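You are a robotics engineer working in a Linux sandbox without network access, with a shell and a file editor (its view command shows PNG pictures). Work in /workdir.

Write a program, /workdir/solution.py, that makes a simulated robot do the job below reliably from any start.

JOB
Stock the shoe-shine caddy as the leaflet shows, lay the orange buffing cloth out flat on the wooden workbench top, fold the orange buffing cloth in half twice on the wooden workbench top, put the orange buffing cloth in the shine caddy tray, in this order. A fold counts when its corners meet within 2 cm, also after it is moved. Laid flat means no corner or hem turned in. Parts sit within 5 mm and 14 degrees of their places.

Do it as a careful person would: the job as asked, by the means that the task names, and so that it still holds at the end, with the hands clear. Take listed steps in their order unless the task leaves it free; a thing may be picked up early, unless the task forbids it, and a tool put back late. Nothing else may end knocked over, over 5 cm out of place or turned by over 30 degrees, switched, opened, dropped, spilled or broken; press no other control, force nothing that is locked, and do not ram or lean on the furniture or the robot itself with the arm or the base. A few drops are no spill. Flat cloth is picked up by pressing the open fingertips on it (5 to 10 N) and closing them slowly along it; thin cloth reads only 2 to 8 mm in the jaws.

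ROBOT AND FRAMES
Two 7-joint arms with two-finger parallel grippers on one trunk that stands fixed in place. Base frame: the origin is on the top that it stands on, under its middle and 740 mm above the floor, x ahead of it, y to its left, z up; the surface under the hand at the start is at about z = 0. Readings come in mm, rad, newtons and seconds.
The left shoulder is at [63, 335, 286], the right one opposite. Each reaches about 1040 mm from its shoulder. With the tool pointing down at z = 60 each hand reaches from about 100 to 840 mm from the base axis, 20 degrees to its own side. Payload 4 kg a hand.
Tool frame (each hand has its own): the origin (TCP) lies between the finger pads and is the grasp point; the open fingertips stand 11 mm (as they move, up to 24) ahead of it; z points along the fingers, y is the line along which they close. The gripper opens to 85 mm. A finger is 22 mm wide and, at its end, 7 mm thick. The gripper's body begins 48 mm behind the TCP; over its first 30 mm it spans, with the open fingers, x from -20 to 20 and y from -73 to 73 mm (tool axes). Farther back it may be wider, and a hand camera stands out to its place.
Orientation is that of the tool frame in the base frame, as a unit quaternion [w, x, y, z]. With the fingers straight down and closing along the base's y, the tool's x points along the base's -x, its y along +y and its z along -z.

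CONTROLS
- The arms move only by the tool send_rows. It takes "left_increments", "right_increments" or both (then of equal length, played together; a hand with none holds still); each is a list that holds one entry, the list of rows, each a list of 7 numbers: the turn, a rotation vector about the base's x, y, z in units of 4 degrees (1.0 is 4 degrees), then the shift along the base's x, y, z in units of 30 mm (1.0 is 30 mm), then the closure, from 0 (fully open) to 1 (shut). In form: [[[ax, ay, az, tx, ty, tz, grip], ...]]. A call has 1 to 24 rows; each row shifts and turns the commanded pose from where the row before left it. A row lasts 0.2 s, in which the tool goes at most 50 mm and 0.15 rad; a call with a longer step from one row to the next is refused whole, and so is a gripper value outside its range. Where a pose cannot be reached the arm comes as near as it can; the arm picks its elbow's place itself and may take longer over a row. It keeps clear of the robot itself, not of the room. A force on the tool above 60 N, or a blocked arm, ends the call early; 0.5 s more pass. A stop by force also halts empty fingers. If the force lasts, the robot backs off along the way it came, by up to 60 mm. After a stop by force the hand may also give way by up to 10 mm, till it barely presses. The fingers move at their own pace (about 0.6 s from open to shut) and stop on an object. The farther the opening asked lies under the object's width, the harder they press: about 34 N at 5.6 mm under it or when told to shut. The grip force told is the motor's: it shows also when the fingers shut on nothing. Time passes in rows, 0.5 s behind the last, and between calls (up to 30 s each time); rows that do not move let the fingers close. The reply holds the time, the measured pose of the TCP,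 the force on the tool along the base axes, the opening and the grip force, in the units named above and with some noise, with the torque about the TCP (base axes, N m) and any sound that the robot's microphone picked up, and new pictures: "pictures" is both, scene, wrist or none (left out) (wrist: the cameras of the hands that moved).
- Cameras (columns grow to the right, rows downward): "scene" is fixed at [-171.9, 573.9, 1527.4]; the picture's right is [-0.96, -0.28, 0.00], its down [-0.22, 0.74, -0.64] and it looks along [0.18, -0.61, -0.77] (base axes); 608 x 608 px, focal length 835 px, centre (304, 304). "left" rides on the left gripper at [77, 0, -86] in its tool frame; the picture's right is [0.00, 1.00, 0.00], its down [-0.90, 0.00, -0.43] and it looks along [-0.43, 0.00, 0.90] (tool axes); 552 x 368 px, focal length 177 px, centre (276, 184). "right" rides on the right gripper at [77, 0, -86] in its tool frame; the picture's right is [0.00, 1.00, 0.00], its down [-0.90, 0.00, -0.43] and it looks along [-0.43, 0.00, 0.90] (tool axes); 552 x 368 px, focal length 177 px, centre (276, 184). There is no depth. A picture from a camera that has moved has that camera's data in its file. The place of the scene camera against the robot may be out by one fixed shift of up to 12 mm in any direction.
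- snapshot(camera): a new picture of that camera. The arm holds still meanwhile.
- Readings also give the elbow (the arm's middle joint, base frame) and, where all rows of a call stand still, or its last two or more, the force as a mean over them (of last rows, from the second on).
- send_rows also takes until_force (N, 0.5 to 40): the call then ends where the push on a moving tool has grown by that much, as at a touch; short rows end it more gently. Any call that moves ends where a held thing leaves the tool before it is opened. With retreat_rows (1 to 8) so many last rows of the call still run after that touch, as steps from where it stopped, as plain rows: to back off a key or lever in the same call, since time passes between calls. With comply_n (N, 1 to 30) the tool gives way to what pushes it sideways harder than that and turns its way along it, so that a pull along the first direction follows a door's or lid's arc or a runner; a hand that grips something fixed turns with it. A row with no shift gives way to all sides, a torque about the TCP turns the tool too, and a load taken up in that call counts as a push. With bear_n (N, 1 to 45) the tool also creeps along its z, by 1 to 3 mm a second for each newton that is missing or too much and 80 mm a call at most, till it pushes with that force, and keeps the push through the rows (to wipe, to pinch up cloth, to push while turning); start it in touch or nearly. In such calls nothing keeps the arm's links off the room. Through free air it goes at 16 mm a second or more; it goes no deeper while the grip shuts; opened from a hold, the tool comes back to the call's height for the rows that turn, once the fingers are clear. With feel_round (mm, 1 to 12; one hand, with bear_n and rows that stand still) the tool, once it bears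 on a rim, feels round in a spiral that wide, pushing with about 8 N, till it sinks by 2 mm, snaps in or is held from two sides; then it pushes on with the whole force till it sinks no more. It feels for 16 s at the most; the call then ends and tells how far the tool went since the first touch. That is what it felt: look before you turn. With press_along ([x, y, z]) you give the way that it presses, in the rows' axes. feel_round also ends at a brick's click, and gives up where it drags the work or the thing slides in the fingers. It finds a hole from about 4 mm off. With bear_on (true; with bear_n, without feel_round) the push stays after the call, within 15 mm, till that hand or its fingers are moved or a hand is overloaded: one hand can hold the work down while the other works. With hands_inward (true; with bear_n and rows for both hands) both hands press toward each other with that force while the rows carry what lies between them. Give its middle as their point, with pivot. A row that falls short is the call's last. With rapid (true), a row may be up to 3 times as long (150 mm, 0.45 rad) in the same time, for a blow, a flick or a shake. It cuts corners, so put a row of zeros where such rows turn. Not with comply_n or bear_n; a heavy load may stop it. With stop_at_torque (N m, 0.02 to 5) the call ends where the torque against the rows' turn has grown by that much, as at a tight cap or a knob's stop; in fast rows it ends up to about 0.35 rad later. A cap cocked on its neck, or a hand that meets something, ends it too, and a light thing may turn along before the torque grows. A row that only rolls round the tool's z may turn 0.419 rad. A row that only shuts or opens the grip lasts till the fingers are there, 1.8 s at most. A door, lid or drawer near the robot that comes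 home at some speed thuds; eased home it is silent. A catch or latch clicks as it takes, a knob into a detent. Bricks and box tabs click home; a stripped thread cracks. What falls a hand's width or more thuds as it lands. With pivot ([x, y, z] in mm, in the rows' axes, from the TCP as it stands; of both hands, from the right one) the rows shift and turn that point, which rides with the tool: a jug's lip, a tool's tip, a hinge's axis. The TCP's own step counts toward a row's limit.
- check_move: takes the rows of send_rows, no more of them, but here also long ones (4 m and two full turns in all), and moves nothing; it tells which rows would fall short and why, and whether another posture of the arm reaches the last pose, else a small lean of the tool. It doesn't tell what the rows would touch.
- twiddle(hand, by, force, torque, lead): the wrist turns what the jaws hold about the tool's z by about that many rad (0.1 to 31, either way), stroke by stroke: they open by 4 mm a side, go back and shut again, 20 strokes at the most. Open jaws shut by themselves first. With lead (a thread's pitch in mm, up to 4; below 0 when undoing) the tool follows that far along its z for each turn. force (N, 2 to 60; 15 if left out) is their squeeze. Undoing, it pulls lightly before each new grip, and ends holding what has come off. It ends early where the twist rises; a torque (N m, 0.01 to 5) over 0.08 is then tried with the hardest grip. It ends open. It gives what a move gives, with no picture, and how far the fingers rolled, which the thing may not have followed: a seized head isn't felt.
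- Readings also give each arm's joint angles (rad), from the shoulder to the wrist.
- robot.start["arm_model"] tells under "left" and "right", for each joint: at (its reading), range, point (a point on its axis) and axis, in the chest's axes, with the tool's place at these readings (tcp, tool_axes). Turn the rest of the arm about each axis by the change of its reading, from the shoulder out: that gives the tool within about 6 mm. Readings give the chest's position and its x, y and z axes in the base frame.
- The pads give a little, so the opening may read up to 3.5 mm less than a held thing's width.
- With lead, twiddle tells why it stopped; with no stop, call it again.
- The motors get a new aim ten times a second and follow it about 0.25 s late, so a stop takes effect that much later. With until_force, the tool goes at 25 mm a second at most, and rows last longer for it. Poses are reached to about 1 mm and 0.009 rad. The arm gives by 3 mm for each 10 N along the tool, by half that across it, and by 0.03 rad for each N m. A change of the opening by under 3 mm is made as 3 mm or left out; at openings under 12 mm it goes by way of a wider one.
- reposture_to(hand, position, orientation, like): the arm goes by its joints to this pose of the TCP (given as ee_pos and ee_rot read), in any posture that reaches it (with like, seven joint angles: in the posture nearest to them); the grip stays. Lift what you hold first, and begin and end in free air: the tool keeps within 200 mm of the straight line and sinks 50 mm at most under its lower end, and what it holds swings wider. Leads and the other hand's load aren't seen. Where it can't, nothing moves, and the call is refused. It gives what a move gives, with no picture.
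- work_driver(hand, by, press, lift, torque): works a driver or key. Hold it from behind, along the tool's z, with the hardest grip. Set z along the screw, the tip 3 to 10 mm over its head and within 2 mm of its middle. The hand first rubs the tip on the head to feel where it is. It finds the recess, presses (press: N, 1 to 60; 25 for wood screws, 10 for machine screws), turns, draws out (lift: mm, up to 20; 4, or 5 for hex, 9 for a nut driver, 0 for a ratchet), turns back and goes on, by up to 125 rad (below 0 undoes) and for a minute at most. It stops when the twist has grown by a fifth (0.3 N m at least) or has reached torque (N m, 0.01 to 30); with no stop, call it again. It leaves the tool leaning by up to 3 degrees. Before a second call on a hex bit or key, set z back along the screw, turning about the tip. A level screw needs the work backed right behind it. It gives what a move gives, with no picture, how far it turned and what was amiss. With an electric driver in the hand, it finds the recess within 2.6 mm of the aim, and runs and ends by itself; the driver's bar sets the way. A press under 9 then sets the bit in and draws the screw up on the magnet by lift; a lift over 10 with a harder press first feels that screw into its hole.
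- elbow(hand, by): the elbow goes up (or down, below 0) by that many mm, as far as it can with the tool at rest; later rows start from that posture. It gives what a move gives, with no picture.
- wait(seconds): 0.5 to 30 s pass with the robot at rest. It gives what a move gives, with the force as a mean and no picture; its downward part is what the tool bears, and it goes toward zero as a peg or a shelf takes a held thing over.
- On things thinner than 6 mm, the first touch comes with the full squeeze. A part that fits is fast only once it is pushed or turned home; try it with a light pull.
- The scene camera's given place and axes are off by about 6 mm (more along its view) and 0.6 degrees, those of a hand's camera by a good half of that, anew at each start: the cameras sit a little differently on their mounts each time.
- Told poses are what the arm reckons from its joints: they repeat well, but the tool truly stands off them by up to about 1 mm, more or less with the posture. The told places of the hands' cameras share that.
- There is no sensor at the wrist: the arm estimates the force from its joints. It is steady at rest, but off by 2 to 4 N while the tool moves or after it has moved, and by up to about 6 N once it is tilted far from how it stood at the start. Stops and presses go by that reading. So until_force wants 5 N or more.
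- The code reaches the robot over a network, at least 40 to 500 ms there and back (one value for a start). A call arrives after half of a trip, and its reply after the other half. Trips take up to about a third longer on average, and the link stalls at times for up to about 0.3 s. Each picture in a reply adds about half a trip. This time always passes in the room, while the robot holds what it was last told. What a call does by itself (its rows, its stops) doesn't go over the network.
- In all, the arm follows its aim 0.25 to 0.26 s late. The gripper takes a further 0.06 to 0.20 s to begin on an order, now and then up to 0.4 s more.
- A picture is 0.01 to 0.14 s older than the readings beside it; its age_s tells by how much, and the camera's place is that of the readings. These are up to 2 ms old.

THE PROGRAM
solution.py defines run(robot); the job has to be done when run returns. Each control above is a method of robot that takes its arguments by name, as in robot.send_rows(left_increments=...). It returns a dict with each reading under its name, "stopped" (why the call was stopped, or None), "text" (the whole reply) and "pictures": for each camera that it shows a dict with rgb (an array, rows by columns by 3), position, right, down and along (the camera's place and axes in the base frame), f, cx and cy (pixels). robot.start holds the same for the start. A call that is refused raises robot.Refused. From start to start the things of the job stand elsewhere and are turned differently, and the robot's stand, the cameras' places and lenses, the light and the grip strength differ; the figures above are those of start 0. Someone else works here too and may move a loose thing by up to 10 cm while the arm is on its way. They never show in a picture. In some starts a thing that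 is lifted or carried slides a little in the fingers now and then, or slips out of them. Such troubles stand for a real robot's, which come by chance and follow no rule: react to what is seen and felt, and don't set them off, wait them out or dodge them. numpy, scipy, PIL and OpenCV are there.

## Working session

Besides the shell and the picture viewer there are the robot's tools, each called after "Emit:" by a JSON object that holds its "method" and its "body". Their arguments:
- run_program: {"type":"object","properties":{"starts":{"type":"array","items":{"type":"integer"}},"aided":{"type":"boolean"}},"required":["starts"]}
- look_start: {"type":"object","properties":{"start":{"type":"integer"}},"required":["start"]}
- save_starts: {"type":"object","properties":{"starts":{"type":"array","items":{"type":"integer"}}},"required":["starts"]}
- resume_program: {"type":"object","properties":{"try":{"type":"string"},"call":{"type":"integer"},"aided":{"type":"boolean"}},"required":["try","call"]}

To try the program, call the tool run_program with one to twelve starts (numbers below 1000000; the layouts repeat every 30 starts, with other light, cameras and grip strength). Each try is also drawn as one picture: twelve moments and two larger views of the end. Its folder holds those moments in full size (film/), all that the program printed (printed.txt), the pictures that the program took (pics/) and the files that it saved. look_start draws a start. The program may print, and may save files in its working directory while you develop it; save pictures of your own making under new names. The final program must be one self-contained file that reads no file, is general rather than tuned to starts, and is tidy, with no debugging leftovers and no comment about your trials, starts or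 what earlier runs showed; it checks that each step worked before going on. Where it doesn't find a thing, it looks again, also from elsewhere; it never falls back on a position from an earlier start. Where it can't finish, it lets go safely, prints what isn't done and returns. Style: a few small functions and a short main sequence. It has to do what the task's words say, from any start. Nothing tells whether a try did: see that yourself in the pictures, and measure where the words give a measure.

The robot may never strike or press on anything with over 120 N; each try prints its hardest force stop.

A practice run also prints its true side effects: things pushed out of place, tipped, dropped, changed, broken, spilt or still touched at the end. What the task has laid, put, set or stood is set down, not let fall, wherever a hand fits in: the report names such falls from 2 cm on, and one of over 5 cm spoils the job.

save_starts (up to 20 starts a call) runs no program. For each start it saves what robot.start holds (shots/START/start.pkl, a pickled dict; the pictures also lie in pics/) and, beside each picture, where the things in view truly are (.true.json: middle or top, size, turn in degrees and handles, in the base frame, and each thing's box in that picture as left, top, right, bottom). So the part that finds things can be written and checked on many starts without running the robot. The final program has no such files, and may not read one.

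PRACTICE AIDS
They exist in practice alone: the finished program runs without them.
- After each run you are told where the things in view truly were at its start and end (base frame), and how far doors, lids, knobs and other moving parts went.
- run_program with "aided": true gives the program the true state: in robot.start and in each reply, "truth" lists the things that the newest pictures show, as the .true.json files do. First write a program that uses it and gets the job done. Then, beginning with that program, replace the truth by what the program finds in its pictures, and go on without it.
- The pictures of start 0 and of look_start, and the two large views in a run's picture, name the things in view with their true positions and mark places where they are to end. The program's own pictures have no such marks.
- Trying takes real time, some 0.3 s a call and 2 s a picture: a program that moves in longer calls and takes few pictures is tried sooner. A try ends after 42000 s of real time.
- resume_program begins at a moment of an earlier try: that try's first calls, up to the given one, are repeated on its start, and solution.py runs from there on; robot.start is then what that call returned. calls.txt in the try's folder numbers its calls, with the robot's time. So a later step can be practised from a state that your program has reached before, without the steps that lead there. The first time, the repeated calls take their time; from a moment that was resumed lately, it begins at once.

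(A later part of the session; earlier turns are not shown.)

```bash
cd /workdir/dev; sed -n 331,640p p5_cloth.py; cat p6_main.py
```

```text
def lay_down(carry):
    """Pinches the cloth, lifts it, lets it come to rest, lays it and lets go. Returns whether it stayed in hand."""
    hands = list(carry.poses)
    pinch_up(carry)
    note('carry', carry)
    if carry.taut:
        carry.widen(min(230 - carry.span(5), 0), 3)
    done = all(holds_cloth(hand) for hand in hands) and move(*carry.rest(2)[:4], step=28)
    for hand in hands * done:
        hand.raise_elbow()
    if done and carry.taut:
        tauten(carry)
    done = done and move(*[carry.at(5)] * 6)
    note('hang', carry)
    done = done and move(*carry.rest(6), step=16)
    if not done and any(holds_cloth(hand) and hand.pos[2] > 70 for hand in hands):
        move(*carry.rest(2)[-2:], step=24)
    note('laid', carry)
    if done and carry.pressed:
        move(carry.at(-1, up=-6)) and grip(hands, 0, rows=4, bear_n=6) and stroke(carry, min(carry.gap + 8, 84), 6)
    grip(hands, max(hands[0].opening, 36), 3)
    shift(hands, UP * 36, step=12)
    note('open', carry)
    return done


# ---------------------------------------------------------------- spreading, folding and putting away

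def corner_pinches(sheet, pair, flip):
    """Pinches on two tips of the outline, first the one that is to end on the left."""
    a, b = (Pinch(sheet.ring[k] + 28 * heading(inward), inward, 48, np.pi / 4 + flip * np.pi / 2, (-0.5, 0.5)) for k, inward, _ in pair)
    return (b, a) if (np.cross(a.point - b.point, heading(a.ridge) + heading(b.ridge))[2] > 0) == flip else (a, b)


def spreads(hands, bench, sheet, held, flip):
    """The ways to hang the cloth up by two likely corners, other than those last held, and lay it out, perhaps flipped.

    If the best two are out of reach, places are preferred that bring them within it.
    """
    def worth(pair):
        again = sum(np.linalg.norm((sheet.ring[tip[0]] - point)[:2]) < 60 for tip in pair for point in held)
        return 100 * (hem_odds(sheet.ring, *pair) - 0.3 * again ** 2)

    found, wanted = [], None
    for pair in sorted(combinations(tips_of(sheet.ring), 2), key=worth, reverse=True)[:4]:
        if worth(pair) < -170 or found and worth(pair) + 150 < max(carry.merit for carry in found):
            break
        (left, right), lanes = corner_pinches(sheet, pair, flip), lanes_on(bench, 130, (90, -90))
        if wanted and not flip:
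            now = Frame(*(left.point + right.point)[:2] / 2, bearing(left.point - right.point) - np.pi / 2)
            lanes += [(merit + 60, lane) for merit, lane in lanes + lanes_on(bench, 130, (60, -60, 120, -120), (0, -70))
                      if touches_for(hands, [pinch.moved(now, lane) for pinch in wanted], bench.solids)]
        for carry in carries_to(lanes, hands, [left, right], trailing(280, 22 if flip else 14), bench):
            carry.merit, carry.taut, carry.pressed = carry.merit + worth(pair), True, not flip
            carry.info = dict(kind='F' if flip else 's', odds=round(worth(pair) / 100, 1), wanted=bool(wanted))
            found.append(carry)
        wanted = wanted or not found and (left, right)
    return found


def drags(hands, bench, sheet, held):
    """The ways to lift a heap by a likely corner, best the one that trailed farthest, and to trail it out."""
    def worth(tip):
        return 100 * tip[2] + min((np.linalg.norm(ring[tip[0]] - point) for point in held), default=0) / 2

    ring, found = sheet.ring, []
    path = np.array([[-380, 390, 0], [-330, 350, 0], [-200, 200, 0], [-30, 30, 0], [0, 14, 0]])
    for tip in sorted(tips_of(ring), key=worth, reverse=True)[:4]:
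        point = ring[tip[0]] + 29 * heading(tip[1])
        pinch = Pinch(point, tip[1], 48, 0, (-0.8, 0.8), level=18 * in_caddy(bench.caddy, point))
        for carry in carries_to(lanes_on(bench, 160, (90, -90)), hands, [pinch], path, bench):
            carry.merit, carry.pressed = carry.merit + worth(tip), True
            found.append(carry)
    return found


def wipe(hands, bench, start, end):
    """Pins the cloth with one fingertip and wipes it out flat with the other, which is held a little higher."""
    gap, out = np.linalg.norm(end - start), unit(end - start)
    pinch = Pinch(start, bearing(out) + np.pi / 2, gap, sweep=-out, level=20 * in_caddy(bench.caddy, start))
    carry = get_ready(hands, touches_for(hands, [pinch], bench.solids))
    if carry:
        (hand, (pos, rot)), = carry.poses.items()
        carry.gap, pos[1] = 0, pos[1] - out * gap / 2 + (tip_ahead(gap) - tip_ahead(0)) * rot[1, :, 2]
        rot[1] = turn(V['roll'] * np.cross(out, UP)) @ rot[1]
        note('wipe', end, -out, hand, 0)
        if press_on(carry, 6):
            stroke(carry, gap, 6)
        shift([hand], UP * 30, step=10)
        note('wipe', end, -out, hand, 2)
    rise(hands, bench.solids)


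def wipe_corner(hands, bench, sheet, k):
    corner, flap = sheet.corners[k], np.clip(sheet.blunt[k], 24, 34)
    edge = sheet.ring[np.linalg.norm(sheet.ring - corner, axis=1).argmin()]
    inward = unit(sheet.middle - corner)
    inward = unit(edge - corner) if (edge - corner) @ inward > 10 else inward
    wipe(hands, bench, edge + (flap + 24) * inward, edge - min(flap, 58 - flap) * inward)


def tug(hands, bench, a, b):
    """Presses the shut fingertips on the two ends of a hem and strokes outward, which draws its pleats out."""
    along = unit(b - a)
    for inset in (18, 55, 95):
        spots = [Pinch(corner + inset * np.cross(UP, along) + 24 * way, bearing(way), 0, leeway=np.array([1, -1, 2]) * np.pi / 4)
                 for corner, way in ((a, along), (b, -along))]
        carry = get_ready(hands, touches_for(hands, spots, bench.solids))
        if carry:
            break
    if carry and press_on(carry, 6):
        move({hand: (hand.pos - 16 * heading(spot.ridge), hand.rot) for hand, spot in zip(carry.poses, spots)}, step=3, bear_n=5)
        shift(hands, UP * 30, step=8)
    rise(hands, bench.solids)


def smooth(hands, bench, sheet, held):
    """Wipes out the corners and tugs the hems of a cloth that lies nearly flat."""
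    for first in (True, False):
        rough = [k for k in range(4) if sheet.blunt[k] > 10 or first and max(sheet.lacking[[k - 1, k]]) > 15 and any(
            np.linalg.norm(sheet.corners[k] - point) < 70 for point in held)]
        if rough and sheet.is_whole(70, 45) and (first or sheet.share > before + 0.01):
            before = sheet.share
            for k in rough:
                wipe_corner(hands, bench, sheet, k)
            sheet = find_cloth(hands, bench, sheet.middle)
            note('flat', sheet, 'w')
        else:
            break
    for _ in range(3):
        if sheet.is_whole(8, 12) or not sheet.is_whole(35, 14):
            break
        k, before = sheet.lacking.argmax(), sheet.lacking.sum()
        tug(hands, bench, *sheet.side(k))
        sheet = find_cloth(hands, bench, sheet.middle)
        note('flat', sheet, 't')
        if sheet.lacking.sum() > before - 4:
            break
    return sheet


def flatten(hands, bench, sheet):
    """Spreads and smooths the cloth till its outline is that of the whole square."""
    held, near_misses = [], 0
    for _ in range(30):
        flip = near_misses % 3 == 2 and sheet.is_whole(60, 45)
        near_misses += sheet.is_whole(60, 45)
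        carry = (sheet.share > 0.28 and get_ready(hands, spreads(hands, bench, sheet, held, flip))
                 or get_ready(hands, drags(hands, bench, sheet, held)))
        if not carry:
            raise Unfinished('no edge of the cloth is within reach')
        done = lay_down(carry)
        held = [pos for pos, _ in carry.at(-1 if done else 1).values()]
        rise(hands, bench.solids)
        sheet = find_cloth(hands, bench, carry.lane.world([-CLOTH / 2, 0, 0]) if done else sheet.middle)
        note('flat', sheet, getattr(carry, 'info', {}).get('kind', 'd') + 'x' * (not done))
        sheet = smooth(hands, bench, sheet, held)
        if sheet.is_whole(10, 12):
            return sheet
    raise Unfinished('the cloth does not lie flat')


def fold_once(hands, bench, sheet):
    """Lifts the cloth by the ends of a middle line and lays it down doubled. Returns the strip and the way its hems face."""
    lanes = [(merit - 40 * abs(lane.axes[:, 0] @ bench.brink.axes[:, 0]), lane) for merit, lane in lanes_on(bench, 75, range(0, 360, 30), (0, -60, -110))]
    carries = []
    for k, roll in product(range(4), V['rolls']):
        ends = sheet.side(k).mean(0), sheet.side(k - 2).mean(0)
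        pinches = [Pinch(end + 14 * unit(other - end), bearing(other - end), V['gap1']) for end, other in permutations(ends)]
        laying = trailing((sheet.sides[k] - V['gap1']) / 2 + 6, 12, roll)
        for carry in carries_to([(merit + 150 * roll, lane) for merit, lane in lanes], hands, pinches, laying, bench):
            carry.size, carry.info = [sheet.sides[[k, k - 2]].mean() / 2, np.linalg.norm(ends[0] - ends[1])], dict(roll=roll)
            carries.append(carry)
    carry = get_ready(hands, carries)
    require(carry and lay_down(carry), 'the cloth did not stay in hand for its first fold')
    rise(hands, bench.solids)
    strip = find_cloth(hands, bench, carry.lane.world([-65, 0, 0]))
    note('f1', strip, carry.lane)
    require(strip.fits(carry.size, 16, 14, 14), 'the corners of the first fold do not meet')
    return strip, -carry.lane.axes[:, 0]


# ---------------------------------------------------------------- at the bench's edge

# Rows of the fingertips' place and the hand's roll.
TAKING = [(110, 0, 230, 0.55), (90, 0, 100, 1.0), (60, 0, 10, 1.4), (0, 0, 4, 1.4)]
FOLDING = [(0, 0, 14, 1.15), (-10, 0, 30, 0.8), (-45, 0, 66, 0.2), (-68, 0, 84, -0.05), (-96, 0, 84, -0.3), (-130, 0, 58, -0.7),
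           (-180, 0, 35, -0.8)]
LIFTING = [(0, 0, 14, 1.15), (-8, 0, 50, 0.9), (-55, 0, 160, 0.4), (-110, 0, 330, 0)]
STOWING = [(-300, -45, 340, 0.3), (-270, -40, 245, 0.4), (-200, -30, 210, 0.55), (-110, -8, 125, 0.75), (-30, 0, 62, 0.85),
           (0, 0, 47, 0.85)]


def slides(hands, bench, middle, out, stations):
    """The ways to press on the middle of folded cloth and slide it through stations, each a place by the brink and a turn."""
    pinch = Pinch(middle, bearing(out) + np.pi / 2, 70, level=4)
    stations = [(*bench.brink.local(middle)[:2], 0)] + stations
    x, y, turns = np.concatenate([np.linspace(a, b, 4)[1:] for a, b in zip(stations, stations[1:])]).T
    points = bench.brink.world(np.c_[x, y, 0 * x + pinch.point[2]])
    return carries_for(hands, [pinch], [(points, turns, 0 * points)], bench.solids)


def slide(carry):
    (hand, (pos, rot)), = carry.poses.items()
    if press_on(carry, 7):
        for place, axes in zip(pos[2:], rot[2:]):
            move({hand: (at_height(place, hand.pos[2]), axes)}, step=14, angle=0.06, bear_n=6)
    shift([hand], 30 * UP, step=10)
    return rot[-1] @ rot[1].T


def bring_to_brink(hands, bench, sheet, out, overhang):
    """Turns and slides folded cloth till the side or corner that points that way overhangs the bench's edge.

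    Returns the frame in which to grip it, the cloth's length behind the grip and its length in the grip.
    """
    brink, length = bench.brink, 0
    for _ in range(7):
        back, front = sheet.axis(out)
        out, length = unit(front - back), np.linalg.norm(front - back) if brink.local(front)[0] < 0 or not length else length
        angle, (x, y, _) = wrapped(brink.yaw - bearing(out)), brink.local(back + length * out)
        if abs(angle) < 0.1 and abs(x - overhang) < 5 and abs(y) < 8:
            return Frame(*(back + (length + 4 - x) * out)[:2], bearing(out)), length + 4 - x, x - 4
        middle = back + length / 2 * out
        halt = max(brink.local(middle)[0], -200 - length / 2)
        ways = [[(halt, 0, angle), (overhang - length / 2, 0, angle)]] if abs(angle) < 0.4 else []
        ways += [[(min(halt, limit), 0, share * angle)] for share in (1, 0.5) for limit in (-180, -260, -340)]
        carry = next(filter(None, (get_ready(hands, slides(hands, bench, middle, out, way)) for way in ways)), None)
        require(carry, 'the folded cloth is out of reach')
        out = slide(carry) @ out
        rise(hands, bench.solids)
        (pos, _), = carry.at(-1).values()
        sheet = find_cloth(hands, bench, pos, 180 + length)
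        note('slid', sheet, brink)
    raise Unfinished('the folded cloth does not slide to the edge of the bench')


def rolled(frame, rows, facing, pitch=0.0):
    """The poses for rows of the fingertips' place in the frame and of the roll that points them back along its x."""
    rows = np.array(rows, float)
    rots = turn(times(rows[:, 3], frame.axes[:, 1])) @ pointing(frame.yaw + facing * np.pi / 2, pitch)
    return list(zip(frame.world(rows[:, :3]) - tip_ahead(0) * rots[..., 2], rots))


def ease_of(hand, poses, solids):
    pos, rot = poses_along(hand, poses)
    return min(hand.room(pos, rot, 10, solids).min(), 15) - 30 * max(abs(hand.posture(pos, rot)[1][:, 6]).max(), 2.4)


def follow(hand, poses, **options):
    return move(*({hand: pose} for pose in poses), **options)


def take_by_faces(hand, ways, solids):
    """Grips the cloth that overhangs the bench, on the easiest of these ways that the arm can follow, and goes that way."""
    hand.opening = OPEN
    for way in sorted(ways, key=lambda way: -ease_of(hand, way, solids))[:5]:
        if swing(hand, *way[0]) and can_move(*({hand: pose} for pose in way[1:])):
            held = follow(hand, way[1:len(TAKING)], step=20) and grip([hand], 0, 6) and holds_cloth(hand)
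            note('at', 'grip', CTX['bench'].brink)
            return held and follow(hand, way[len(TAKING):], step=20, angle=0.06) and holds_cloth(hand)
    return False


def slip_out(hand, solids):
    grip([hand], 16, 3)
    shift([hand], -45 * hand.rot[:, 2], step=8)
    rise([hand], solids)


def fold_again(hands, bench, strip, hems):
    """Takes one end of the strip at the bench's edge and lays it on the other. Returns the packet and the way its loose corners face."""
    right, along = hands[1], np.cross(UP, hems)
    frame, behind, depth = bring_to_brink(hands, bench, strip, along * np.sign(along @ bench.brink.axes[:, 0] + 0.01), 25)
    rows = TAKING + FOLDING + [(depth - behind - 6, 0, 15, -0.8)]
    pitches = np.array([0.03 if z > 80 else 0.015 for _, _, z, _ in rows])  # the wrist has to lean clear of its own shoulder
    ways = [rolled(frame, rows, facing, size * side * pitches) for size, side, facing in product(range(1, 12), (1, -1), (1, -1))]
    require(take_by_faces(right, ways, bench.solids), 'the second fold did not come off')
    note('at', 'f2', bench.brink)
    slip_out(right, bench.solids)
    packet = find_cloth(hands, bench, frame.world([75 - behind, 0, 0]), 400)
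    note('f2', packet, bench.brink)
    require(packet.fits([SHORT / 2, LONG / 2], 20, 18, 14), 'the corners of the second fold do not meet')
    return packet, frame.axes @ [-1, -np.sign(along @ bench.brink.axes[:, 0] + 0.01), 0]


def stow(hands, bench, packet, tips):
    """Takes the four loose corners together at the bench's edge, and trails the packet into the tray along a diagonal."""
    look_for_caddy(hands[1], bench)
    right, tray = hands[1], bench.caddy.world(TRAY)
    frame, behind, depth = bring_to_brink(hands, bench, packet, tips, V['tip'])
    lanes = [Frame(*(tray + (behind - depth) / 2 * heading(yaw))[:2], yaw) for yaw in bench.caddy.yaw + np.radians([135, 45, -135, -45])]
    up, down = max(((rolled(frame, TAKING + LIFTING, facing), rolled(lane, STOWING, facing)) for lane in lanes for facing in (1, -1)),
                   key=lambda ways: sum(ease_of(right, poses, bench.solids) for poses in ways))
    halfway = right.shoulder + 300 * heading(np.mean([bearing(pos - right.shoulder) for pos, _ in (up[-1], down[0])]))
    require(take_by_faces(right, [up], bench.solids)
            and swing(right, at_height(halfway, 370), right.way(up[-1], down[0], [0.5])[0][1]) and swing(right, *down[0])
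            and follow(right, [down[1]] * 8, step=20) and holds_cloth(right), 'the folded cloth did not get to the tray')
    note('at', 'hang', lanes[0])
    follow(right, down[2:], step=16)
    note('at', 'laid', lanes[0])
    slip_out(right, bench.solids)
    packet = find_cloth(hands, bench, tray, 400)
    note('f3', packet, lanes[0])
    inside = abs(bench.caddy.local(packet.ring) - TRAY)[:, :2].max() < 108
    require(inside and packet.fits([SHORT / 2, LONG / 2], 24, 18, 14), 'the cloth does not lie neatly in the tray')


# ---------------------------------------------------------------- the job

def let_go(hands, bench):
    """Sets down cloth that is still in hand, and lifts the hands clear."""
    for hand in hands:
        if holds_cloth(hand) and hand.pos[2] > 120:
            down = pointing(bearing(hand.shoulder - bench.middle))
            travel(hand, hand.eased(at_height(bench.middle, 50), down, bench.solids)[:2], bench.solids, high=True)
        if hand.opening < 16:
            slip_out(hand, bench.solids)
    rise(hands, bench.solids)


def put_cloth_away(hands, bench):
    """Lays the cloth flat, folds it twice and stows it; after a step that fails, it begins again."""
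    measure_brink(hands, bench)
    for _ in range(7):
        try:
            sheet = flatten(hands, bench, find_cloth(hands, bench, bench.middle + 220 * bench.brink.axes[:, 0]))
            strip, hems = fold_once(hands, bench, sheet)
            packet, tips = fold_again(hands, bench, strip, hems)
            return stow(hands, bench, packet, tips)
        except Unfinished as trouble:
            print(f'{trouble}: beginning again with the cloth')
            let_go(hands, bench)
    raise Unfinished('the cloth is not folded and in the tray')


def run(robot):
    hands = [Hand(robot, side) for side in ('left', 'right')]
    try:
        bench = survey(hands)
        stock_caddy(hands[1], bench)
        place = bench.leaflet
        try:
            slide_leaflet(hands, bench, Frame(*bench.frame.world([170, 345, 0])[:2], bench.frame.yaw), 50)
            put_cloth_away(hands, bench)
        finally:
            slide_leaflet(hands, bench, place, 20)
        print('The caddy is stocked, and the folded cloth lies in its tray.')
    except (Unfinished, robot.Refused) as trouble:
        print(f'Not done: {trouble}.')
```

```bash
cd /workdir/dev; cat t_ik.py; echo ------; cat x_spy.py; echo ------; cat x_note.py; echo -----; cat x_all.py; echo ----; cat mka.sh mk.sh ed.py
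```

```text
from lib import *
import re,ast
st=Stub(2).start; AM=st['arm_model']; CH=np.array(st['chest position'])
def fk(h,q):
    m=AM[h]; R=np.eye(3); t=CH.copy(); P=[];A=[]
    for a,p,r in zip(m['axis'],m['point'],turn(times(np.subtract(q,m['at']),np.array(m['axis'])))):
        P.append(R@p+t);A.append(R@a); t=R@(p-r@p)+t; R=R@r
    return R@m['tcp']+t,R@np.array(m['tool_axes']).T,np.array(P),np.array(A)
def sim(h,q,goal,w,n=30,k=0):
    p0,R0,*_=fk(h,q); rv=between(R0,goal[1]); q=np.array(q); rg=np.array(AM[h]['range'])
    for s in np.r_[np.linspace(0,1,n+1)[1:],1,1]:
        p,R,P,A=fk(h,q); e=np.r_[p0+s*(goal[0]-p0)-p,300*between(R,turn(rv*s)@R0)]
        J=np.c_[np.cross(A,p-P),300*A].T*w
        q=np.clip(q+w*(J.T@np.linalg.solve(J@J.T+100*np.eye(6),e)),*rg.T)
    return q
S=[]
for s in (32,36,42,34):
    last={}
    for l in open(f'/workdir/runs/057_start{s}/moves.txt'):
        if l[0]=='#': continue
        for h,pos,q in re.findall(r" ([lr])(\[[^]]*\]) F\[[^]]*\] g\S+ q(\[[^]]*\])",l):
            h={'l':'left','r':'right'}[h]; q=np.array(ast.literal_eval(q))
            if h in last and ' send' in l and abs(q-last[h]).max()>0.4 and abs(q-last[h])[6]<2.2: S.append((s,l.split()[1:3],h,last[h],q))
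            last[h]=q
S=S[::3]+[x for x in S if abs(x[4][2]-x[3][2])>0.45]
print(len(S))
for w in (np.ones(7),np.array([.7,.7,.7,.7,1,1,1]),np.array([1,1,1,1,.7,.7,.7])):
    E=[]
    for s,tag,h,a,b in S:
        g=fk(h,b); c=sim(h,a,g,w); H=Hand(Stub(2),h)
        E.append((np.linalg.norm(fk(h,c)[2][3]-g[2][3]),np.linalg.norm(H.posture(g[0],g[1])[0]-g[2][3])))
        if w.min()==1 and max(E[-1])>110: print(s,tag,h,r1(a),r1(b),r1(c),r0(E[-1]))
    print(w,np.percentile(E,[50,90,99],axis=0).round().T)
------


# ---- dev only: truth bookkeeping, logging
import pickle, sys
LOG = open('log.txt', 'w', buffering=1); CALLS = open('moves.txt', 'w', buffering=1); SPY = []; DATA = []; LIMIT = [2300]
def log(*a): print(*a, file=LOG); print('#', *a, file=CALLS)
def r0(x): return np.round(np.asarray(x, float)).astype(int).tolist()
def r1(x): return np.round(np.asarray(x, float), 1).tolist()
class Spy:
    def __init__(s, robot):
        s.r = robot; s.start = robot.start; s.Refused = robot.Refused; s.T = {}; s.t = 0; s.n = 0; s.note(robot.start); SPY.append(s)
    def note(s, rep):
        for t in rep.get('truth') or []: s.T[t['name']] = t
        s.t = rep.get('time_s', s.t); s.last = rep
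        for l in rep['text'].split('\n'):
            if l and not l.startswith(('time_s', 'left_', 'right_', 'chest', 'taken', 'left joints', 'right joints', 'stops so far', 'hardest press')) and 'changed by as much' not in l and 'every row' not in l:
                log('  !', s.t, l.replace('out of reach, approached as far as the arm can', 'short')[:170])
        return rep
    def __getattr__(s, name):
        def call(**k):
            try: rep = s.note(getattr(s.r, name)(**k))
            except s.Refused as e: log('  ! refused', name, str(e)[:150]); raise
            if s.t > LIMIT[0]: raise RuntimeError('dev time limit')
            s.n += 1; f = sys._getframe(1); who = []
            while f and len(who) < 2:
                if f.f_code.co_name not in ('send', 'move', 'grip', 'shift', '<listcomp>', '<genexpr>'): who.append(f.f_code.co_name)
                f = f.f_back
            hs = [h for h in ('left', 'right') if (h + '_increments' in k or k.get('hand') == h) and h + '_ee_pos' in rep]
            print(s.n, s.t, '<'.join(who), name[:4], {a: b for a, b in k.items() if np.isscalar(b) and a != 'hand'} or '', 'STOP' if rep.get('stopped') else '',
                  *[f"{h[0]}{r1(rep[h + '_ee_pos'])} F{r0(rep[h + '_contact_force'])} g{rep[h + '_finger_gap']} q{r1(rep[h + '_joint angles'])}" for h in hs], file=CALLS)
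            return rep
        return call
TRUE = dict(zip([k.name for k in KINDS], ('black polish tin', 'tan polish tin', 'leather cream bottle', 'polish dauber')))
def part_error(p):
    if p is None: return None
    t = SPY[0].T.get(TRUE[p.kind.name]); c = p.at(p.kind.length / 2); tilt = round(float(np.degrees(arccos(p.axis[2]))))
    return (p.kind.name[:3], r1(c - t['centre']), tilt, t['tilt']) if t else (p.kind.name[:3], r0(c), tilt)
def note_stock(tag, *a):
    spy = SPY[0]
    if tag in ('parts', 'close', 'near', 'held'):
        log(tag, round(spy.t), *[part_error(p) for p in a[0]], r1(np.multiply(a[2:], 100)) or '')
        DATA.append(dict(tag=tag, t=spy.t, parts=[p and (p.kind.name, p.foot, p.axis) for p in a[0]], T=dict(spy.T), views=[(v.picture, v.pos, v.rot, v.gap) for v in a[1]]))
    elif tag == 'plan': log(' plan', round(spy.t), r0(np.degrees(a[0][:2])), a[0][2], 'take z', r1(a[1][1][:, 2]), 'give z', r1(a[2][1][:, 2]), 'y', r1(a[2][1][:, 1]), 'high', r0(a[3][0][0][2]))
    else: log(' ', tag, round(spy.t), r1(a[0]))
------

NPIC = [0]; STAGE = ['flat']; CTX = {}
def spread_of(K): return round(max(np.linalg.norm(a - b) for a, b in combinations(K, 2)))
def true_cloth(): c = SPY[0].T['orange buffing cloth']; return c, np.array(c['own_corners'], float)
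def keep(v): return (v.picture, v.pos, v.rot, v.gap)
def peek(tag, point, outward, z=55):
    hands, bench = CTX['hands'], CTX['bench']; r = hands[1]; r.opening = OPEN
    pos, rot, room = r.eased(at_height(point - 5 * outward, z), pointing(bearing(-outward), 0.5), bench.solids)
    if room > 5 and travel(r, (pos, rot), bench.solids):
        v = r.look(); DATA.append(dict(tag=tag, t=SPY[0].t, K=true_cloth()[1], views=[keep(v)]))
    rise([r], bench.solids)
def note(tag, x, *more):
    spy = SPY[0]
    if tag in ('parts', 'close', 'near', 'held', 'down', 'felt', 'plan'): return note_stock(tag, x, *more)
    if tag == 'brink': return log(tag, r1(x), r1(more))
    if tag == 'leaflet':
        t = spy.T['caddy leaflet']; f = lambda F: (*r0(F.origin[:2]), r0(np.degrees(wrapped(F.yaw))))
        return log(tag, round(spy.t), 'seen', f(x), 'expected', f(more[0]), 'true', r0(t['centre'][:2]), t['yaw'])
    if tag == 'caddy':
        t = spy.T['wooden shine caddy']; return log(tag, round(spy.t), r1(x.world(WELLS[[0, 3]]) - more[0].world(WELLS[[0, 3]])), round(more[1], 2), r1(x.origin[:2] - t['centre'][:2]))
    if tag == 'at':
        h = CTX['hands'][1]; v = h.look(); K = true_cloth()[1]; DATA.append(dict(tag='at', stage=x, t=spy.t, K=K, views=[keep(v)]))
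        return log('  at', x, r0(more[0].local(h.pos + 24 * h.rot[:, 2])), r0(more[0].local(K)), spread_of(K), h.gap)
    if tag == 'wipe':
        inward, h, n = more; v = h.look() if n else None; c, K = true_cloth(); j = np.linalg.norm(K - x, axis=1).argmin(); q = K[j] - at_height(x, 0)
        DATA.append(dict(tag='wipe%d' % n, t=spy.t, K=K, corner=x, inward=inward, views=[keep(v)] if n else [])); CTX.setdefault('w', []).append(r0([q @ inward, q @ np.cross(UP, inward), q[2]]))
        if n == 2: log('  wipe', h.side[0], j, *CTX.pop('w'), 'gap', h.gap)
        return
    if isinstance(x, Carry):
        hs = list(x.poses); r = CTX['hands'][1]; see = tag != 'open' and (STAGE[0] != 'flat' or tag != 'carry' and CTX.get('share', 0) > 0.55); v = r.look() if see else None; c, K = true_cloth(); tips = np.array([h.pos + tip_ahead(h.gap) * h.rot[:, 2] for h in hs])
        DATA.append(dict(tag=tag, stage=STAGE[0], t=spy.t, K=K, open=c['lies_open'], tips=tips, gaps=[h.gap for h in hs], lane=[*x.lane.origin[:2], x.lane.yaw], V=dict(V), info=getattr(x, 'info', None), views=[keep(v)] if see else []))
        if tag == 'carry': log(f'  carry t{spy.t:.0f}', ''.join(h.side[0] for h in hs), 'lane', r0(CTX['bench'].caddy.local(x.lane.origin)[:2]), r0(np.degrees(wrapped(x.lane.yaw - CTX['bench'].caddy.yaw))), 'm', round(x.merit), *getattr(x, 'info', {}).values(), 'gaps', [h.gap for h in hs])
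        return
    c, K = true_cloth(); NPIC[0] += 1; pic = spy.last['pictures']['right']; r = CTX['hands'][1]; W = View(pic, r.pos, r.rot, r.gap, r.mount)
    DATA.append(dict(tag=tag, t=spy.t, K=K, ring=x.ring, open=c['lies_open'], top=c['top_z'], how=more[0] if tag == 'flat' else tag, V=dict(V), views=[keep(W)]))
    CTX['share'] = x.share; ctr = x.middle; n = 260; k = 1.9 if x.share > 0.35 or tag == 'flat' else 1.1
    I, J = np.meshgrid(np.arange(n), np.arange(n)); X = np.stack([(I - n / 2) * k, (n / 2 - J) * k, I * 0 + 20 * (tag == 'f3')], -1) @ CTX['bench'].caddy.axes.T + ctr
    im = sample(pic['rgb'], W.project(X))[:, :, ::-1].copy()
    for q in (K - ctr) @ CTX['bench'].caddy.axes: cv2.circle(im, (int(round(n / 2 + q[0] / k)), int(round(n / 2 - q[1] / k))), 2, (255, 0, 0), -1)
    cv2.putText(im, f'{NPIC[0]}{more[0] if tag == "flat" else tag} ' + (f'{c["lies_open"]}' if tag in ('flat', 'f1') else f'{spread_of(K)}'), (4, 252), 0, .7, (255, 255, 255), 2); cv2.imwrite(f'top_{NPIC[0]:02d}{tag}.png', im)
    t = f'{NPIC[0]} {more[0] if tag == "flat" else tag} t{spy.t:.0f} share {x.share:.2f} ' + (f'sides {r0(x.sides)} blunt {r0(x.blunt)} rag {x.ragged.max():.0f} ' if x.share > 0.8 or tag != 'flat' else '') + f'| open {c["lies_open"]} top {c["top_z"]:.0f}'
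    if tag == 'flat': log(t, r0(np.linalg.norm(K - np.roll(K, -1, 0), axis=1)), r0(K[:, 2]) if x.share > 0.8 else '')
    else: L = more[0].local(K); log(t, r0(L), 'spread', spread_of(K) if x.share < 0.4 else sorted(round(np.linalg.norm(a - b)) for a, b in combinations(K, 2))[:2])
    vary()
def dump():
    if 'bench' in CTX: b = CTX['bench']; pickle.dump((DATA, CTX['hands'][1].mount, b.wood, [*b.caddy.origin[:2], b.caddy.yaw]), open('data.pkl', 'wb'))
-----

_run, _survey = run, survey
def survey(hands): b = _survey(hands); CTX.update(hands=hands, bench=b, rng=np.random.default_rng(abs(int(b.leaflet.origin @ [10, 70, 0])))); return b
def choose(*a): return a[CTX['rng'].integers(len(a))]
def vary(): V.update(rolls=choose((0.6, 0.3, 0), (0.3, 0)))
def print(*a, file=None): __builtins__['print'](*a, file=file or LOG) if isinstance(__builtins__, dict) else __builtins__.print(*a, file=file or LOG)
def run(robot):
    import traceback
    try: _run(Spy(robot))
    except Exception as e: log('TIME' if 'dev time' in str(e) else traceback.format_exc()[-700:])
    log('end', SPY[0].t); dump()
----
cd /workdir/dev; ./mk.sh p0_head p1_view p2_arm p3_find p4_stock p4b_leaflet p5_cloth p6_main x_spy x_note x_all
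#!/bin/bash
cd /workdir/dev; F=""; for f in "$@"; do F="$F $f.py"; done; cat $F > ../solution.py; python3 -m py_compile ../solution.py; date
import re
class F:
    def __init__(s,p): s.p='/workdir/dev/'+p+'.py';s.s=open(s.p).read()
    def sub(s,name,new,kind='def'):
        m=re.search(r'^%s %s[(:].*?(?=^\n\n|\Z)'%(kind,name),s.s,re.S|re.M);assert m,name
        s.s=s.s[:m.start()]+new.lstrip('\n')+s.s[m.end()+(0 if new else 2):]
    def rep(s,a,b,n=1):
        assert s.s.count(a)==n,(a,s.s.count(a));s.s=s.s.replace(a,b)
    def __enter__(s): return s
    def __exit__(s,t,*a):
        if t is None: open(s.p,'w').write(s.s)
```

```bash
cd /workdir/dev; cat p3_find.py
```

```text
# ---------------------------------------------------------------- the bench, the caddy and the leaflet

ANY = (-9, 9)
COLOURS = {  # ranges of the four tones, counted from those of the bench's wood
    'wood': [(-0.07, 0.08), (-0.1, 0.13), ANY, ANY],
    'brown': [(-0.08, 0.22), ANY, ANY, (0.08, 9)],
    'orange': [(0.14, 9), (-0.17, 9), ANY, ANY],
    'red': [(0.28, 9), (-9, -0.1), ANY, ANY],
    'black': [(-9, -0.04), ANY, (-9, -0.45), ANY],
    'grey': [(-9, -0.13), (-9, -0.18), ANY, ANY],
    'white': [(-0.3, -0.11), (-0.45, -0.21), (-0.3, 9), ANY],
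    'blue': [(-9, -0.3), (-9, -0.45), (-9, -0.35), ANY],
}
WELLS = np.array([[-74, -110.4, 18.7], [-10.5, -110.4, 18.7], [44, -110.4, 18.7], [87, -110.4, 18.7]])
WELL_RADII, BLOCK_TOP, RIM = (27.9, 27.9, 18.9, 10.9), 28.0, 44.0
CADDY = [((-112, 112), (-146, -70), BLOCK_TOP), ((-112, 112), (-74.7, -67.7), RIM), ((-112, 112), (139, 146), RIM),
         ((-112, -105), (-74, 146), RIM), ((105, 112), (-74, 146), RIM)]
TRAY = np.array([0, 36, 18.0])
LEAFLET = np.array([[-210, -96, 0], [210, -96, 0], [210, 57, 265], [-210, 57, 265]])


class Plan:
    """The bench seen from above, as a grid."""

    def __init__(self, cell, corner, size):
        self.cell, self.corner = cell, np.array(corner[:2], float)
        rows, columns = np.mgrid[:int(size[1] / cell), :int(size[0] / cell)]
        self.points = self.place(np.stack([columns, rows], -1))

    def place(self, pixels):
        xy = self.corner + np.asarray(pixels, float) * self.cell
        return np.concatenate([xy, np.full_like(xy[..., :1], 3.0)], -1)

    def at(self, grid, points):
        return sample(grid.astype(np.float32, copy=False), (points[..., :2] - self.corner) / self.cell)


PLAN = Plan(2.0, (-150, -1150), (1120, 1650))


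def wood_tone(views):
    pixels = np.concatenate([view.tones[view.free > 0] for view in views])
    red, yellow = pixels[:, 0], pixels[:, 1]
    return np.median(pixels[(red > 0.1) & (red < 0.4) & (yellow > 0.28) & (yellow > 1.35 * red)], axis=0)


def coloured(view, wood, *names):
    """For each pixel, from 0 to 1, how well it has one of these colours."""
    tone, ranges = view.tones - wood, np.array([COLOURS[name] for name in names], np.float32)
    inside = np.max([np.minimum(tone - bounds[:, 0], bounds[:, 1] - tone).min(-1) for bounds in ranges], axis=0)
    return np.clip(0.5 + inside / 0.06, 0, 1) * view.free


def pooled(views, images, points, least=1):
    """The images' mean value at each point, over the views that see it."""
    return sum(view.at(image, points) for view, image in zip(views, images)) / np.maximum(
        sum(view.at(view.free, points) for view in views), least)


def largest_patch(mask):
    labels, count = ndimage.label(mask)
    return labels == 1 + np.bincount(labels.ravel())[1:].argmax() if count else mask


def caddy_edges():
    rims = [circle(at_height(well, BLOCK_TOP), radius, int(radius) + 10) for well, radius in zip(WELLS, WELL_RADII)]
    walls = [line([-105, -146, BLOCK_TOP], [105, -146, BLOCK_TOP], 20), line([-100, 146, RIM], [100, 146, RIM], 12)]
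    walls += [line([-100, v, RIM], [100, v, RIM], 16) for v in (-74.7, -67.7)]
    walls += [line([u, -62, RIM], [u, 135, RIM], 14) for u in (-112, -105, 105, 112)]
    walls += [line([u, -140, BLOCK_TOP], [u, -80, BLOCK_TOP], 8) for u in (-112, 112)]
    return np.concatenate(rims + walls + [circle(well, 19.8, 30) for well in WELLS[:2]])


def leaflet_edges():
    return np.concatenate([line(LEAFLET[k - 1], LEAFLET[k], 30) for k in range(4)])


def finger_edges(view):
    y, z = view.gap / 2, tip_ahead(view.gap)
    ends = [((11, y + 1, z), (11, y + 6, z), 8), ((9, y, z), (-9, y, z), 12), ((-11, y, z - 2), (-11, y, z - 33), 20),
            ((11, y + 7, z - 1), (11, y + 7, z - 6), 5)]
    edges = [line(np.multiply(a, [1, side, 1]), np.multiply(b, [1, side, 1]), count) for a, b, count in ends for side in (-1, 1)]
    return placed(np.concatenate(edges), view.rot, view.pos)


def fit_frame(frame, edges, views, spread, reaches, shown=lambda view, points: True):
    """Shifts and turns a thing on the bench till its edges fit the views."""
    def outline(x):
        moved = Frame(*x)
        return [view.drawn(placed(edges, moved.axes, moved.origin), mask) for view, mask in zip(views, masks)]

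    masks = [shown(view, frame.world(edges[:, 0])) for view in views]
    x, quality = fit_edges(outline, [*frame.origin[:2], frame.yaw], [spread, spread, spread / 150],
                           [view.edges for view in views], reaches)
    return Frame(*x), quality


def find_caddy(views, wood):
    brown = pooled(views, [coloured(view, wood, 'brown') for view in views], PLAN.points + UP * 30)
    patch = largest_patch(cv2.blur((cv2.blur(brown, (9, 9)) > 0.5).astype(np.float32), (25, 25)) > 0.55)
    if not 0.6 < patch.sum() * PLAN.cell ** 2 / (224 * 292) < 1.5:
        return None
    a, b, c, _ = cv2.boxPoints(cv2.minAreaRect(PLAN.points[patch][:, :2].astype(np.float32)))
    yaw = bearing(min(a - b, c - b, key=np.linalg.norm))
    caddy, quality = max((fit_frame(Frame(*(a + c) / 2, yaw + flip), caddy_edges(), views, 10, (6, 5, 4, 3, 2, 2))
                          for flip in (0, np.pi)), key=lambda fit: fit[1])
    return caddy if quality > 0.25 else None


def find_leaflet(views, wood, facing):
    """Seeks the leaflet by its white margin, and fits its outline."""
    whites, yaws = [coloured(view, wood, 'white') for view in views], facing + np.radians(np.arange(-50, 51, 2.5))
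    foot = PLAN.points[::3, ::3][abs(cv2.blur(pooled(views, whites, PLAN.points), (7, 7)) - 0.5)[::3, ::3] < 0.3]
    if len(foot) == 0:
        return None
    along, scores = np.linspace(-190, 190, 7), 0
    rows = [(-0.04, along, -2), (0.025, along, 2), (0.975, along, 1), (1.04, along, -1)]
    rows += [(up, (-x, x), weight) for up in (0.08, 0.35, 0.62, 0.9) for x, weight in ((202, 1), (221, -1))]
    for up, xs, weight in rows:
        points = times(xs, [1, 0, 0]) + up * (LEAFLET[3] - LEAFLET[0])
        white = pooled(views, whites, PLAN.points + UP * points[0, 2])
        scores += weight * np.array([PLAN.at(white, foot[:, None] + points @ axes.T).mean(1) for axes in turn(times(yaws, UP))])
    k, cell = np.unravel_index(scores.argmax(), scores.shape)
    rough = Frame(*(foot[cell] + 96 * heading(yaws[k] + np.pi / 2))[:2], yaws[k])
    return fit_frame(rough, leaflet_edges(), views, 10, (8, 8, 6, 6, 4, 3, 2, 2))[0] if scores.max() > 3 else None


def calibrate(views, caddy):
    """Finds the camera's true mount from the open fingers and from the caddy as seen from several sides."""
    first, edges = views[0], caddy_edges()
    fingers = finger_edges(first)
    lit = edge_image(np.max([view.picture['rgb'] for view in views], axis=0))

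    def fingers_drawn(x):
        first.remount(np.r_[x, 0, 0, 0][:6])
        return [(first.drawn(fingers)[0], np.ones(len(fingers)))]

    def all_drawn(x):
        for view in views:
            view.remount(x[:6])
        moved = Frame(*x[6:])
        return [view.drawn(placed(edges, moved.axes, moved.origin)) for view in views] + fingers_drawn(x[:6])

    shifted = max((fit_edges(fingers_drawn, guess, [5, 5, 5], [lit], (6, 4, 3, 2, 2))
                   for guess in product((-4, 4), (-4, 4), (0,))), key=lambda fit: fit[1])[0]
    x, quality = fit_edges(all_drawn, [*shifted, 0, 0, 0, *caddy.origin[:2], caddy.yaw], [3, 3, 3, 0.008, 0.008, 0.008, 6, 6, 0.03],
                           [view.edges for view in views] + [lit], (7, 5, 4, 3, 3, 2, 2, 1.5))
    all_drawn(x)
    return x[:6], Frame(*x[6:]), quality


def depth_in(cells):
    """How far each cell of the plan lies inside these cells; below zero outside them."""
    return (ndimage.distance_transform_edt(cells) - ndimage.distance_transform_edt(~cells)).astype(np.float32) * PLAN.cell


class Heap:
    """Something soft that lies on the bench, known by the cells that it covers. It narrows toward its top."""

    def __init__(self, cells):
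        self.nearness = 999 + depth_in(cells)

    def distance(self, points):
        narrower = np.interp(points[..., 2], [35, 45, 150], [-18, 0, 60])
        return np.maximum(999 - PLAN.at(self.nearness, points) + narrower, points[..., 2] - 150)


def plate_of(leaflet):
    return Solid(leaflet.world(LEAFLET.mean(0)), [210, 3, 153], leaflet.axes @ turn([-np.pi / 6, 0, 0]))


def block(frame, u, v, top):
    return Solid(frame.world([np.mean(u), np.mean(v), 0]), [np.ptp(u) / 2, np.ptp(v) / 2, top], frame.axes)


class Bench:
    """What stands on the bench, as solids to keep clear of, and the middle of the room between the caddy and the shirt.

    Its frame is that in which the caddy is first seen, with y toward the wall.
    """

    def __init__(self, hands, views, wood, caddy, leaflet):
        bare = np.max([view.at(coloured(view, wood, 'wood'), PLAN.points) for view in views], axis=0) > 0.6
        bare = largest_patch(ndimage.binary_opening(bare, iterations=4))
        blue = pooled(views, [coloured(view, wood, 'blue') for view in views], PLAN.points) > 0.3
        (start, near, _), (end, wall, _) = np.percentile(caddy.local(PLAN.points[bare]), [0.05, 99.95], axis=0)
        start = min(start, caddy.local(hands[0].shoulder)[0] - 45)
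        self.wood, self.frame, self.caddy = wood, caddy, caddy
        self.top = block(caddy, (start, end), (near, wall), 9).distance(PLAN.points) < 0
        shirt = Heap(largest_patch(ndimage.binary_opening(blue & self.top & ~bare, iterations=3)))
        beyond = [((-2000, 2000), (wall, 2000)), ((min(end, 530) + 20, 2000), (-2000, 2000)),
                  ((-2000, 2000), (-2000, near - 480)), ((-2000, start - 45), (wall - 300, 2000))]
        board = block(caddy, (-120, 230), (-155, 155), 12)
        self.fixed = robot_solids(hands) + [shirt, board] + [block(caddy, u, v, 2000) for u, v in beyond]
        strips = caddy.world([[(u, v, 50) for v in np.arange(wall - 470, wall - 100, 10)] for u in range(-120, -600, -5)])
        width = 5 * len(list(takewhile(lambda strip: shirt.distance(strip).min() > 0, strips)))
        self.middle = caddy.world([-120 - max(width, 360) / 2, wall - 290, 0])
        self.furnish(leaflet, [])
        self.find_brink(near)

    def find_brink(self, near):
        """Finds where the widest free way leads to the bench's front edge; the brink's x points off the bench."""
        ways = self.frame.world([[(u, v, 5) for v in np.arange(near, near + 400, 20)] for u in range(-150, -500, -4)])
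        self.brink = Frame(*ways[clearance(ways, 0, self.fixed).argmax(), 0, :2], self.frame.yaw - np.pi / 2)
        self.top |= np.linalg.norm(PLAN.points - self.brink.origin, axis=-1) < 120

    def part(self, kind):
        return next((part for part in self.parts if part.kind is kind), None)

    def others(self, kind):
        return [part for part in self.parts if part.kind is not kind]

    def furnish(self, leaflet, parts):
        self.leaflet, self.parts = leaflet, parts
        self.steady = self.fixed + [block(self.caddy, *extent) for extent in CADDY]
        self.standing = self.steady + [plate_of(leaflet)]
        self.solids = self.standing + [part.solid() for part in parts]


# ---------------------------------------------------------------- the parts

class Kind:
    """A part that is round about its axis.

    Its profile and the rings that show on it are (height, radius) pairs; so is its mark, a patch of these colours.
    A flat part is known by the light ring printed on its lid, a long one by its outline.
    """

    def __init__(self, name, well, profile, rings, mark, colours, grip):
        self.name, self.well, self.rings, self.mark, self.colours, self.grip = name, well, rings, mark, colours, grip
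        self.heights, self.radii = np.array(profile, float).T
        self.length, self.width = self.heights[-1], 2 * self.radii.max()
        self.flat = self.length < self.width

    def radius(self, height):
        return np.interp(height, self.heights, self.radii, -1, -1)


TIN = [(0, 27), (24, 27)], [(24, 21.6)], (24, 25)
KINDS = [
    Kind('black tin', WELLS[0], *TIN, ('black', 'grey'), 17),
    Kind('tan tin', WELLS[1], *TIN, ('orange',), 17),
    Kind('bottle', WELLS[2], [(0, 17.6), (46, 18), (55, 12), (71, 12)], [(1, 17.4), (56, 12), (71, 12)], (65, 13), ('red',), 36),
    Kind('dauber', WELLS[3], [(0, 10), (38, 8.3), (55, 9.5), (62, 14), (69, 14), (70, 12.5), (86, 13.5)], [(0, 9.5), (70, 13), (86, 12.9)],
         (80, 13), ('black',), 65),
]


class Part:
    """A part where it is: the middle of its foot, and its axis."""

    def __init__(self, kind, foot, axis):
        self.kind, self.foot, self.axis = kind, np.array(foot, float), unit(axis)
        across = unit(np.cross(UP if abs(self.axis[2]) < 0.8 else [0, 1, 0], self.axis))
        self.axes = np.array([across, np.cross(self.axis, across), self.axis]).T

    def at(self, height):
        return self.foot + times(height, self.axis)

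    def placed(self, pos, rot):
        return Part(self.kind, pos + rot @ self.foot, rot @ self.axis)

    def solid(self):
        return Solid(self.at(self.kind.length / 2), [self.kind.width / 2, 0, self.kind.length / 2], self.axes)

    def hides(self, points, eye):
        steps = points[:, None] + np.array([1.5, 3, 6, 10, 15, 22, 30, 40, 55, 70])[:, None] * unit(eye - points)[:, None]
        x, y, height = np.moveaxis((steps - self.foot) @ self.axes, -1, 0)
        return (np.hypot(x, y) < self.kind.radius(height) - 0.3).any(1)

    def edges(self, eye):
        """The rings and the two sides that make up the part's outline as seen from the eye."""
        kind, (x, y, _) = self.kind, (eye - self.foot) @ self.axes
        edges = [circle(UP * height, radius, 3 * int(radius)) for height, radius in kind.rings]
        heights = np.arange(2, kind.length - 1, 2.5)
        for side in () if kind.flat else (-1, 1):
            out = heading(np.arctan2(y, x) + side * arccos(kind.radius(heights) / np.hypot(x, y)))
            below, above = (times(kind.radius(heights + step), out) + times(heights + step, UP) for step in (-0.5, 0.5))
            edges.append(np.stack([(below + above) / 2, unit(above - below)], 1))
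        return placed(np.concatenate(edges), self.axes, self.foot)


def in_caddy(caddy, points):
    return (abs(caddy.local(points)[..., :2]) < [112, 146]).all(-1)


def fit_part(part, views, caddy, spread, reaches, axes=np.eye(3)):
    """Shifts and turns a part, by about the spread along and about the axes, till it fits the views."""
    def moved(x, points, ways):
        rot = turn(axes @ x[3:])
        return (points - middle) @ rot.T + middle + axes @ x[:3], ways @ rot.T

    def outline(x):
        return [view.drawn(np.stack(moved(x, edges[:, 0], edges[:, 1]), 1), shown) for view, edges, shown in models]

    for some in (reaches[:-2], reaches[-2:]):
        middle, models = part.at(part.kind.length / 2), []
        for view in views:
            edges = part.edges(view.eye)
            sunk = in_caddy(caddy, edges[:, 0]) & (edges[:, 0, 2] < BLOCK_TOP + 1)
            models.append((view, edges, ~part.hides(edges[:, 0], view.eye) & ~sunk))
        x, quality = fit_edges(outline, np.zeros(6), spread, [view.lines if part.kind.flat else view.edges for view in views], some)
        part = Part(part.kind, *moved(x, part.foot, part.axis))
    return part, quality


def marks_of(kind, views, bench, near):
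    """The likeliest places of a part's mark: a round patch of its colour at the same place in all views.

    The wells, whose floors are coloured too, are searched only from near by.
    """
    middle, reach = (np.mean([view.pos for view in views], axis=0), 390) if near is None else (near, 150)
    plan, (height, radius) = Plan(3.0, np.subtract(middle, reach), (2 * reach, 2 * reach)), kind.mark
    images = [coloured(view, bench.wood, *kind.colours) for view in views]
    margin = bench.leaflet.world(leaflet_edges()[:, 0])
    for view, image in zip(views, images):
        ahead = margin[(margin - view.eye) @ view.axes[2] > 20]
        if len(ahead):
            cv2.fillConvexPoly(image, cv2.convexHull(view.project(ahead).round().astype(np.int32)), 0)
    distance = np.hypot(*np.mgrid[-16:17, -16:17]) * plan.cell
    disc, ring = distance < radius, abs(distance - radius - 10) < 5
    kernel = (disc / disc.sum() - ring / ring.sum()).astype(np.float32)
    inside, levels = in_caddy(bench.caddy, plan.points), np.arange(18, height + 32, 6)
    open_to = (PLAN.at(bench.top, plan.points) > 0.5) & ~(inside & (bench.caddy.local(plan.points)[..., 1] < -65) & (near is None))
    open_to &= (abs(bench.leaflet.local(plan.points)[..., :2]) > [210, 96]).any(-1)
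    scores = np.array([cv2.filter2D(pooled(views, images, plan.points + UP * (z - 3), 2), -1, kernel)
                       * open_to * ~(inside & (z < 36)) for z in levels])
    peaks = np.argwhere((scores == ndimage.maximum_filter(scores, (7, 9, 9))) & (scores > 0.15))
    peaks = sorted(peaks, key=lambda peak: -scores[tuple(peak)])[:5]
    return [(at_height(plan.points[row, column], levels[level]), scores[level, row, column]) for level, row, column in peaks]


def find_part(kind, views, bench, others, near=None):
    """Tries each likely mark with the part standing and lying or leaning, and keeps what fits best in outline and colour."""
    height, found = kind.mark[0], []
    for mark, score in marks_of(kind, views, bench, near):
        if any(other.solid().distance(mark) < 6 for other in others):
            continue
        around = heading(np.arange(16) * np.pi / 8)
        axes = [UP, *(unit(UP + 0.35 * around[::3]) if kind.flat else unit(around + UP * np.clip((mark[2] - 30) / 50, 0, 1)))]
        rough = [fit_part(Part(kind, mark - height * axis, axis), views, bench.caddy, [3, 3, 5, 0.1, 0.1, 0.1], (4, 4, 3, 2))
                 for axis in axes]
        for part, _ in sorted(rough, key=lambda fit: -fit[1])[:3]:
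            part, quality = fit_part(part, views, bench.caddy, [4, 4, 5, 0.25, 0.25, 0.25], (4, 3, 2, 2, 1.5))
            if part.at([0, kind.length])[:, 2].min() > -6:
                found.append((quality * score ** 0.5, part))
    merit, part = max(found, key=lambda fit: fit[0], default=(0, None))
    return part if merit > (0.22 if near is None else 0.38) else None
```

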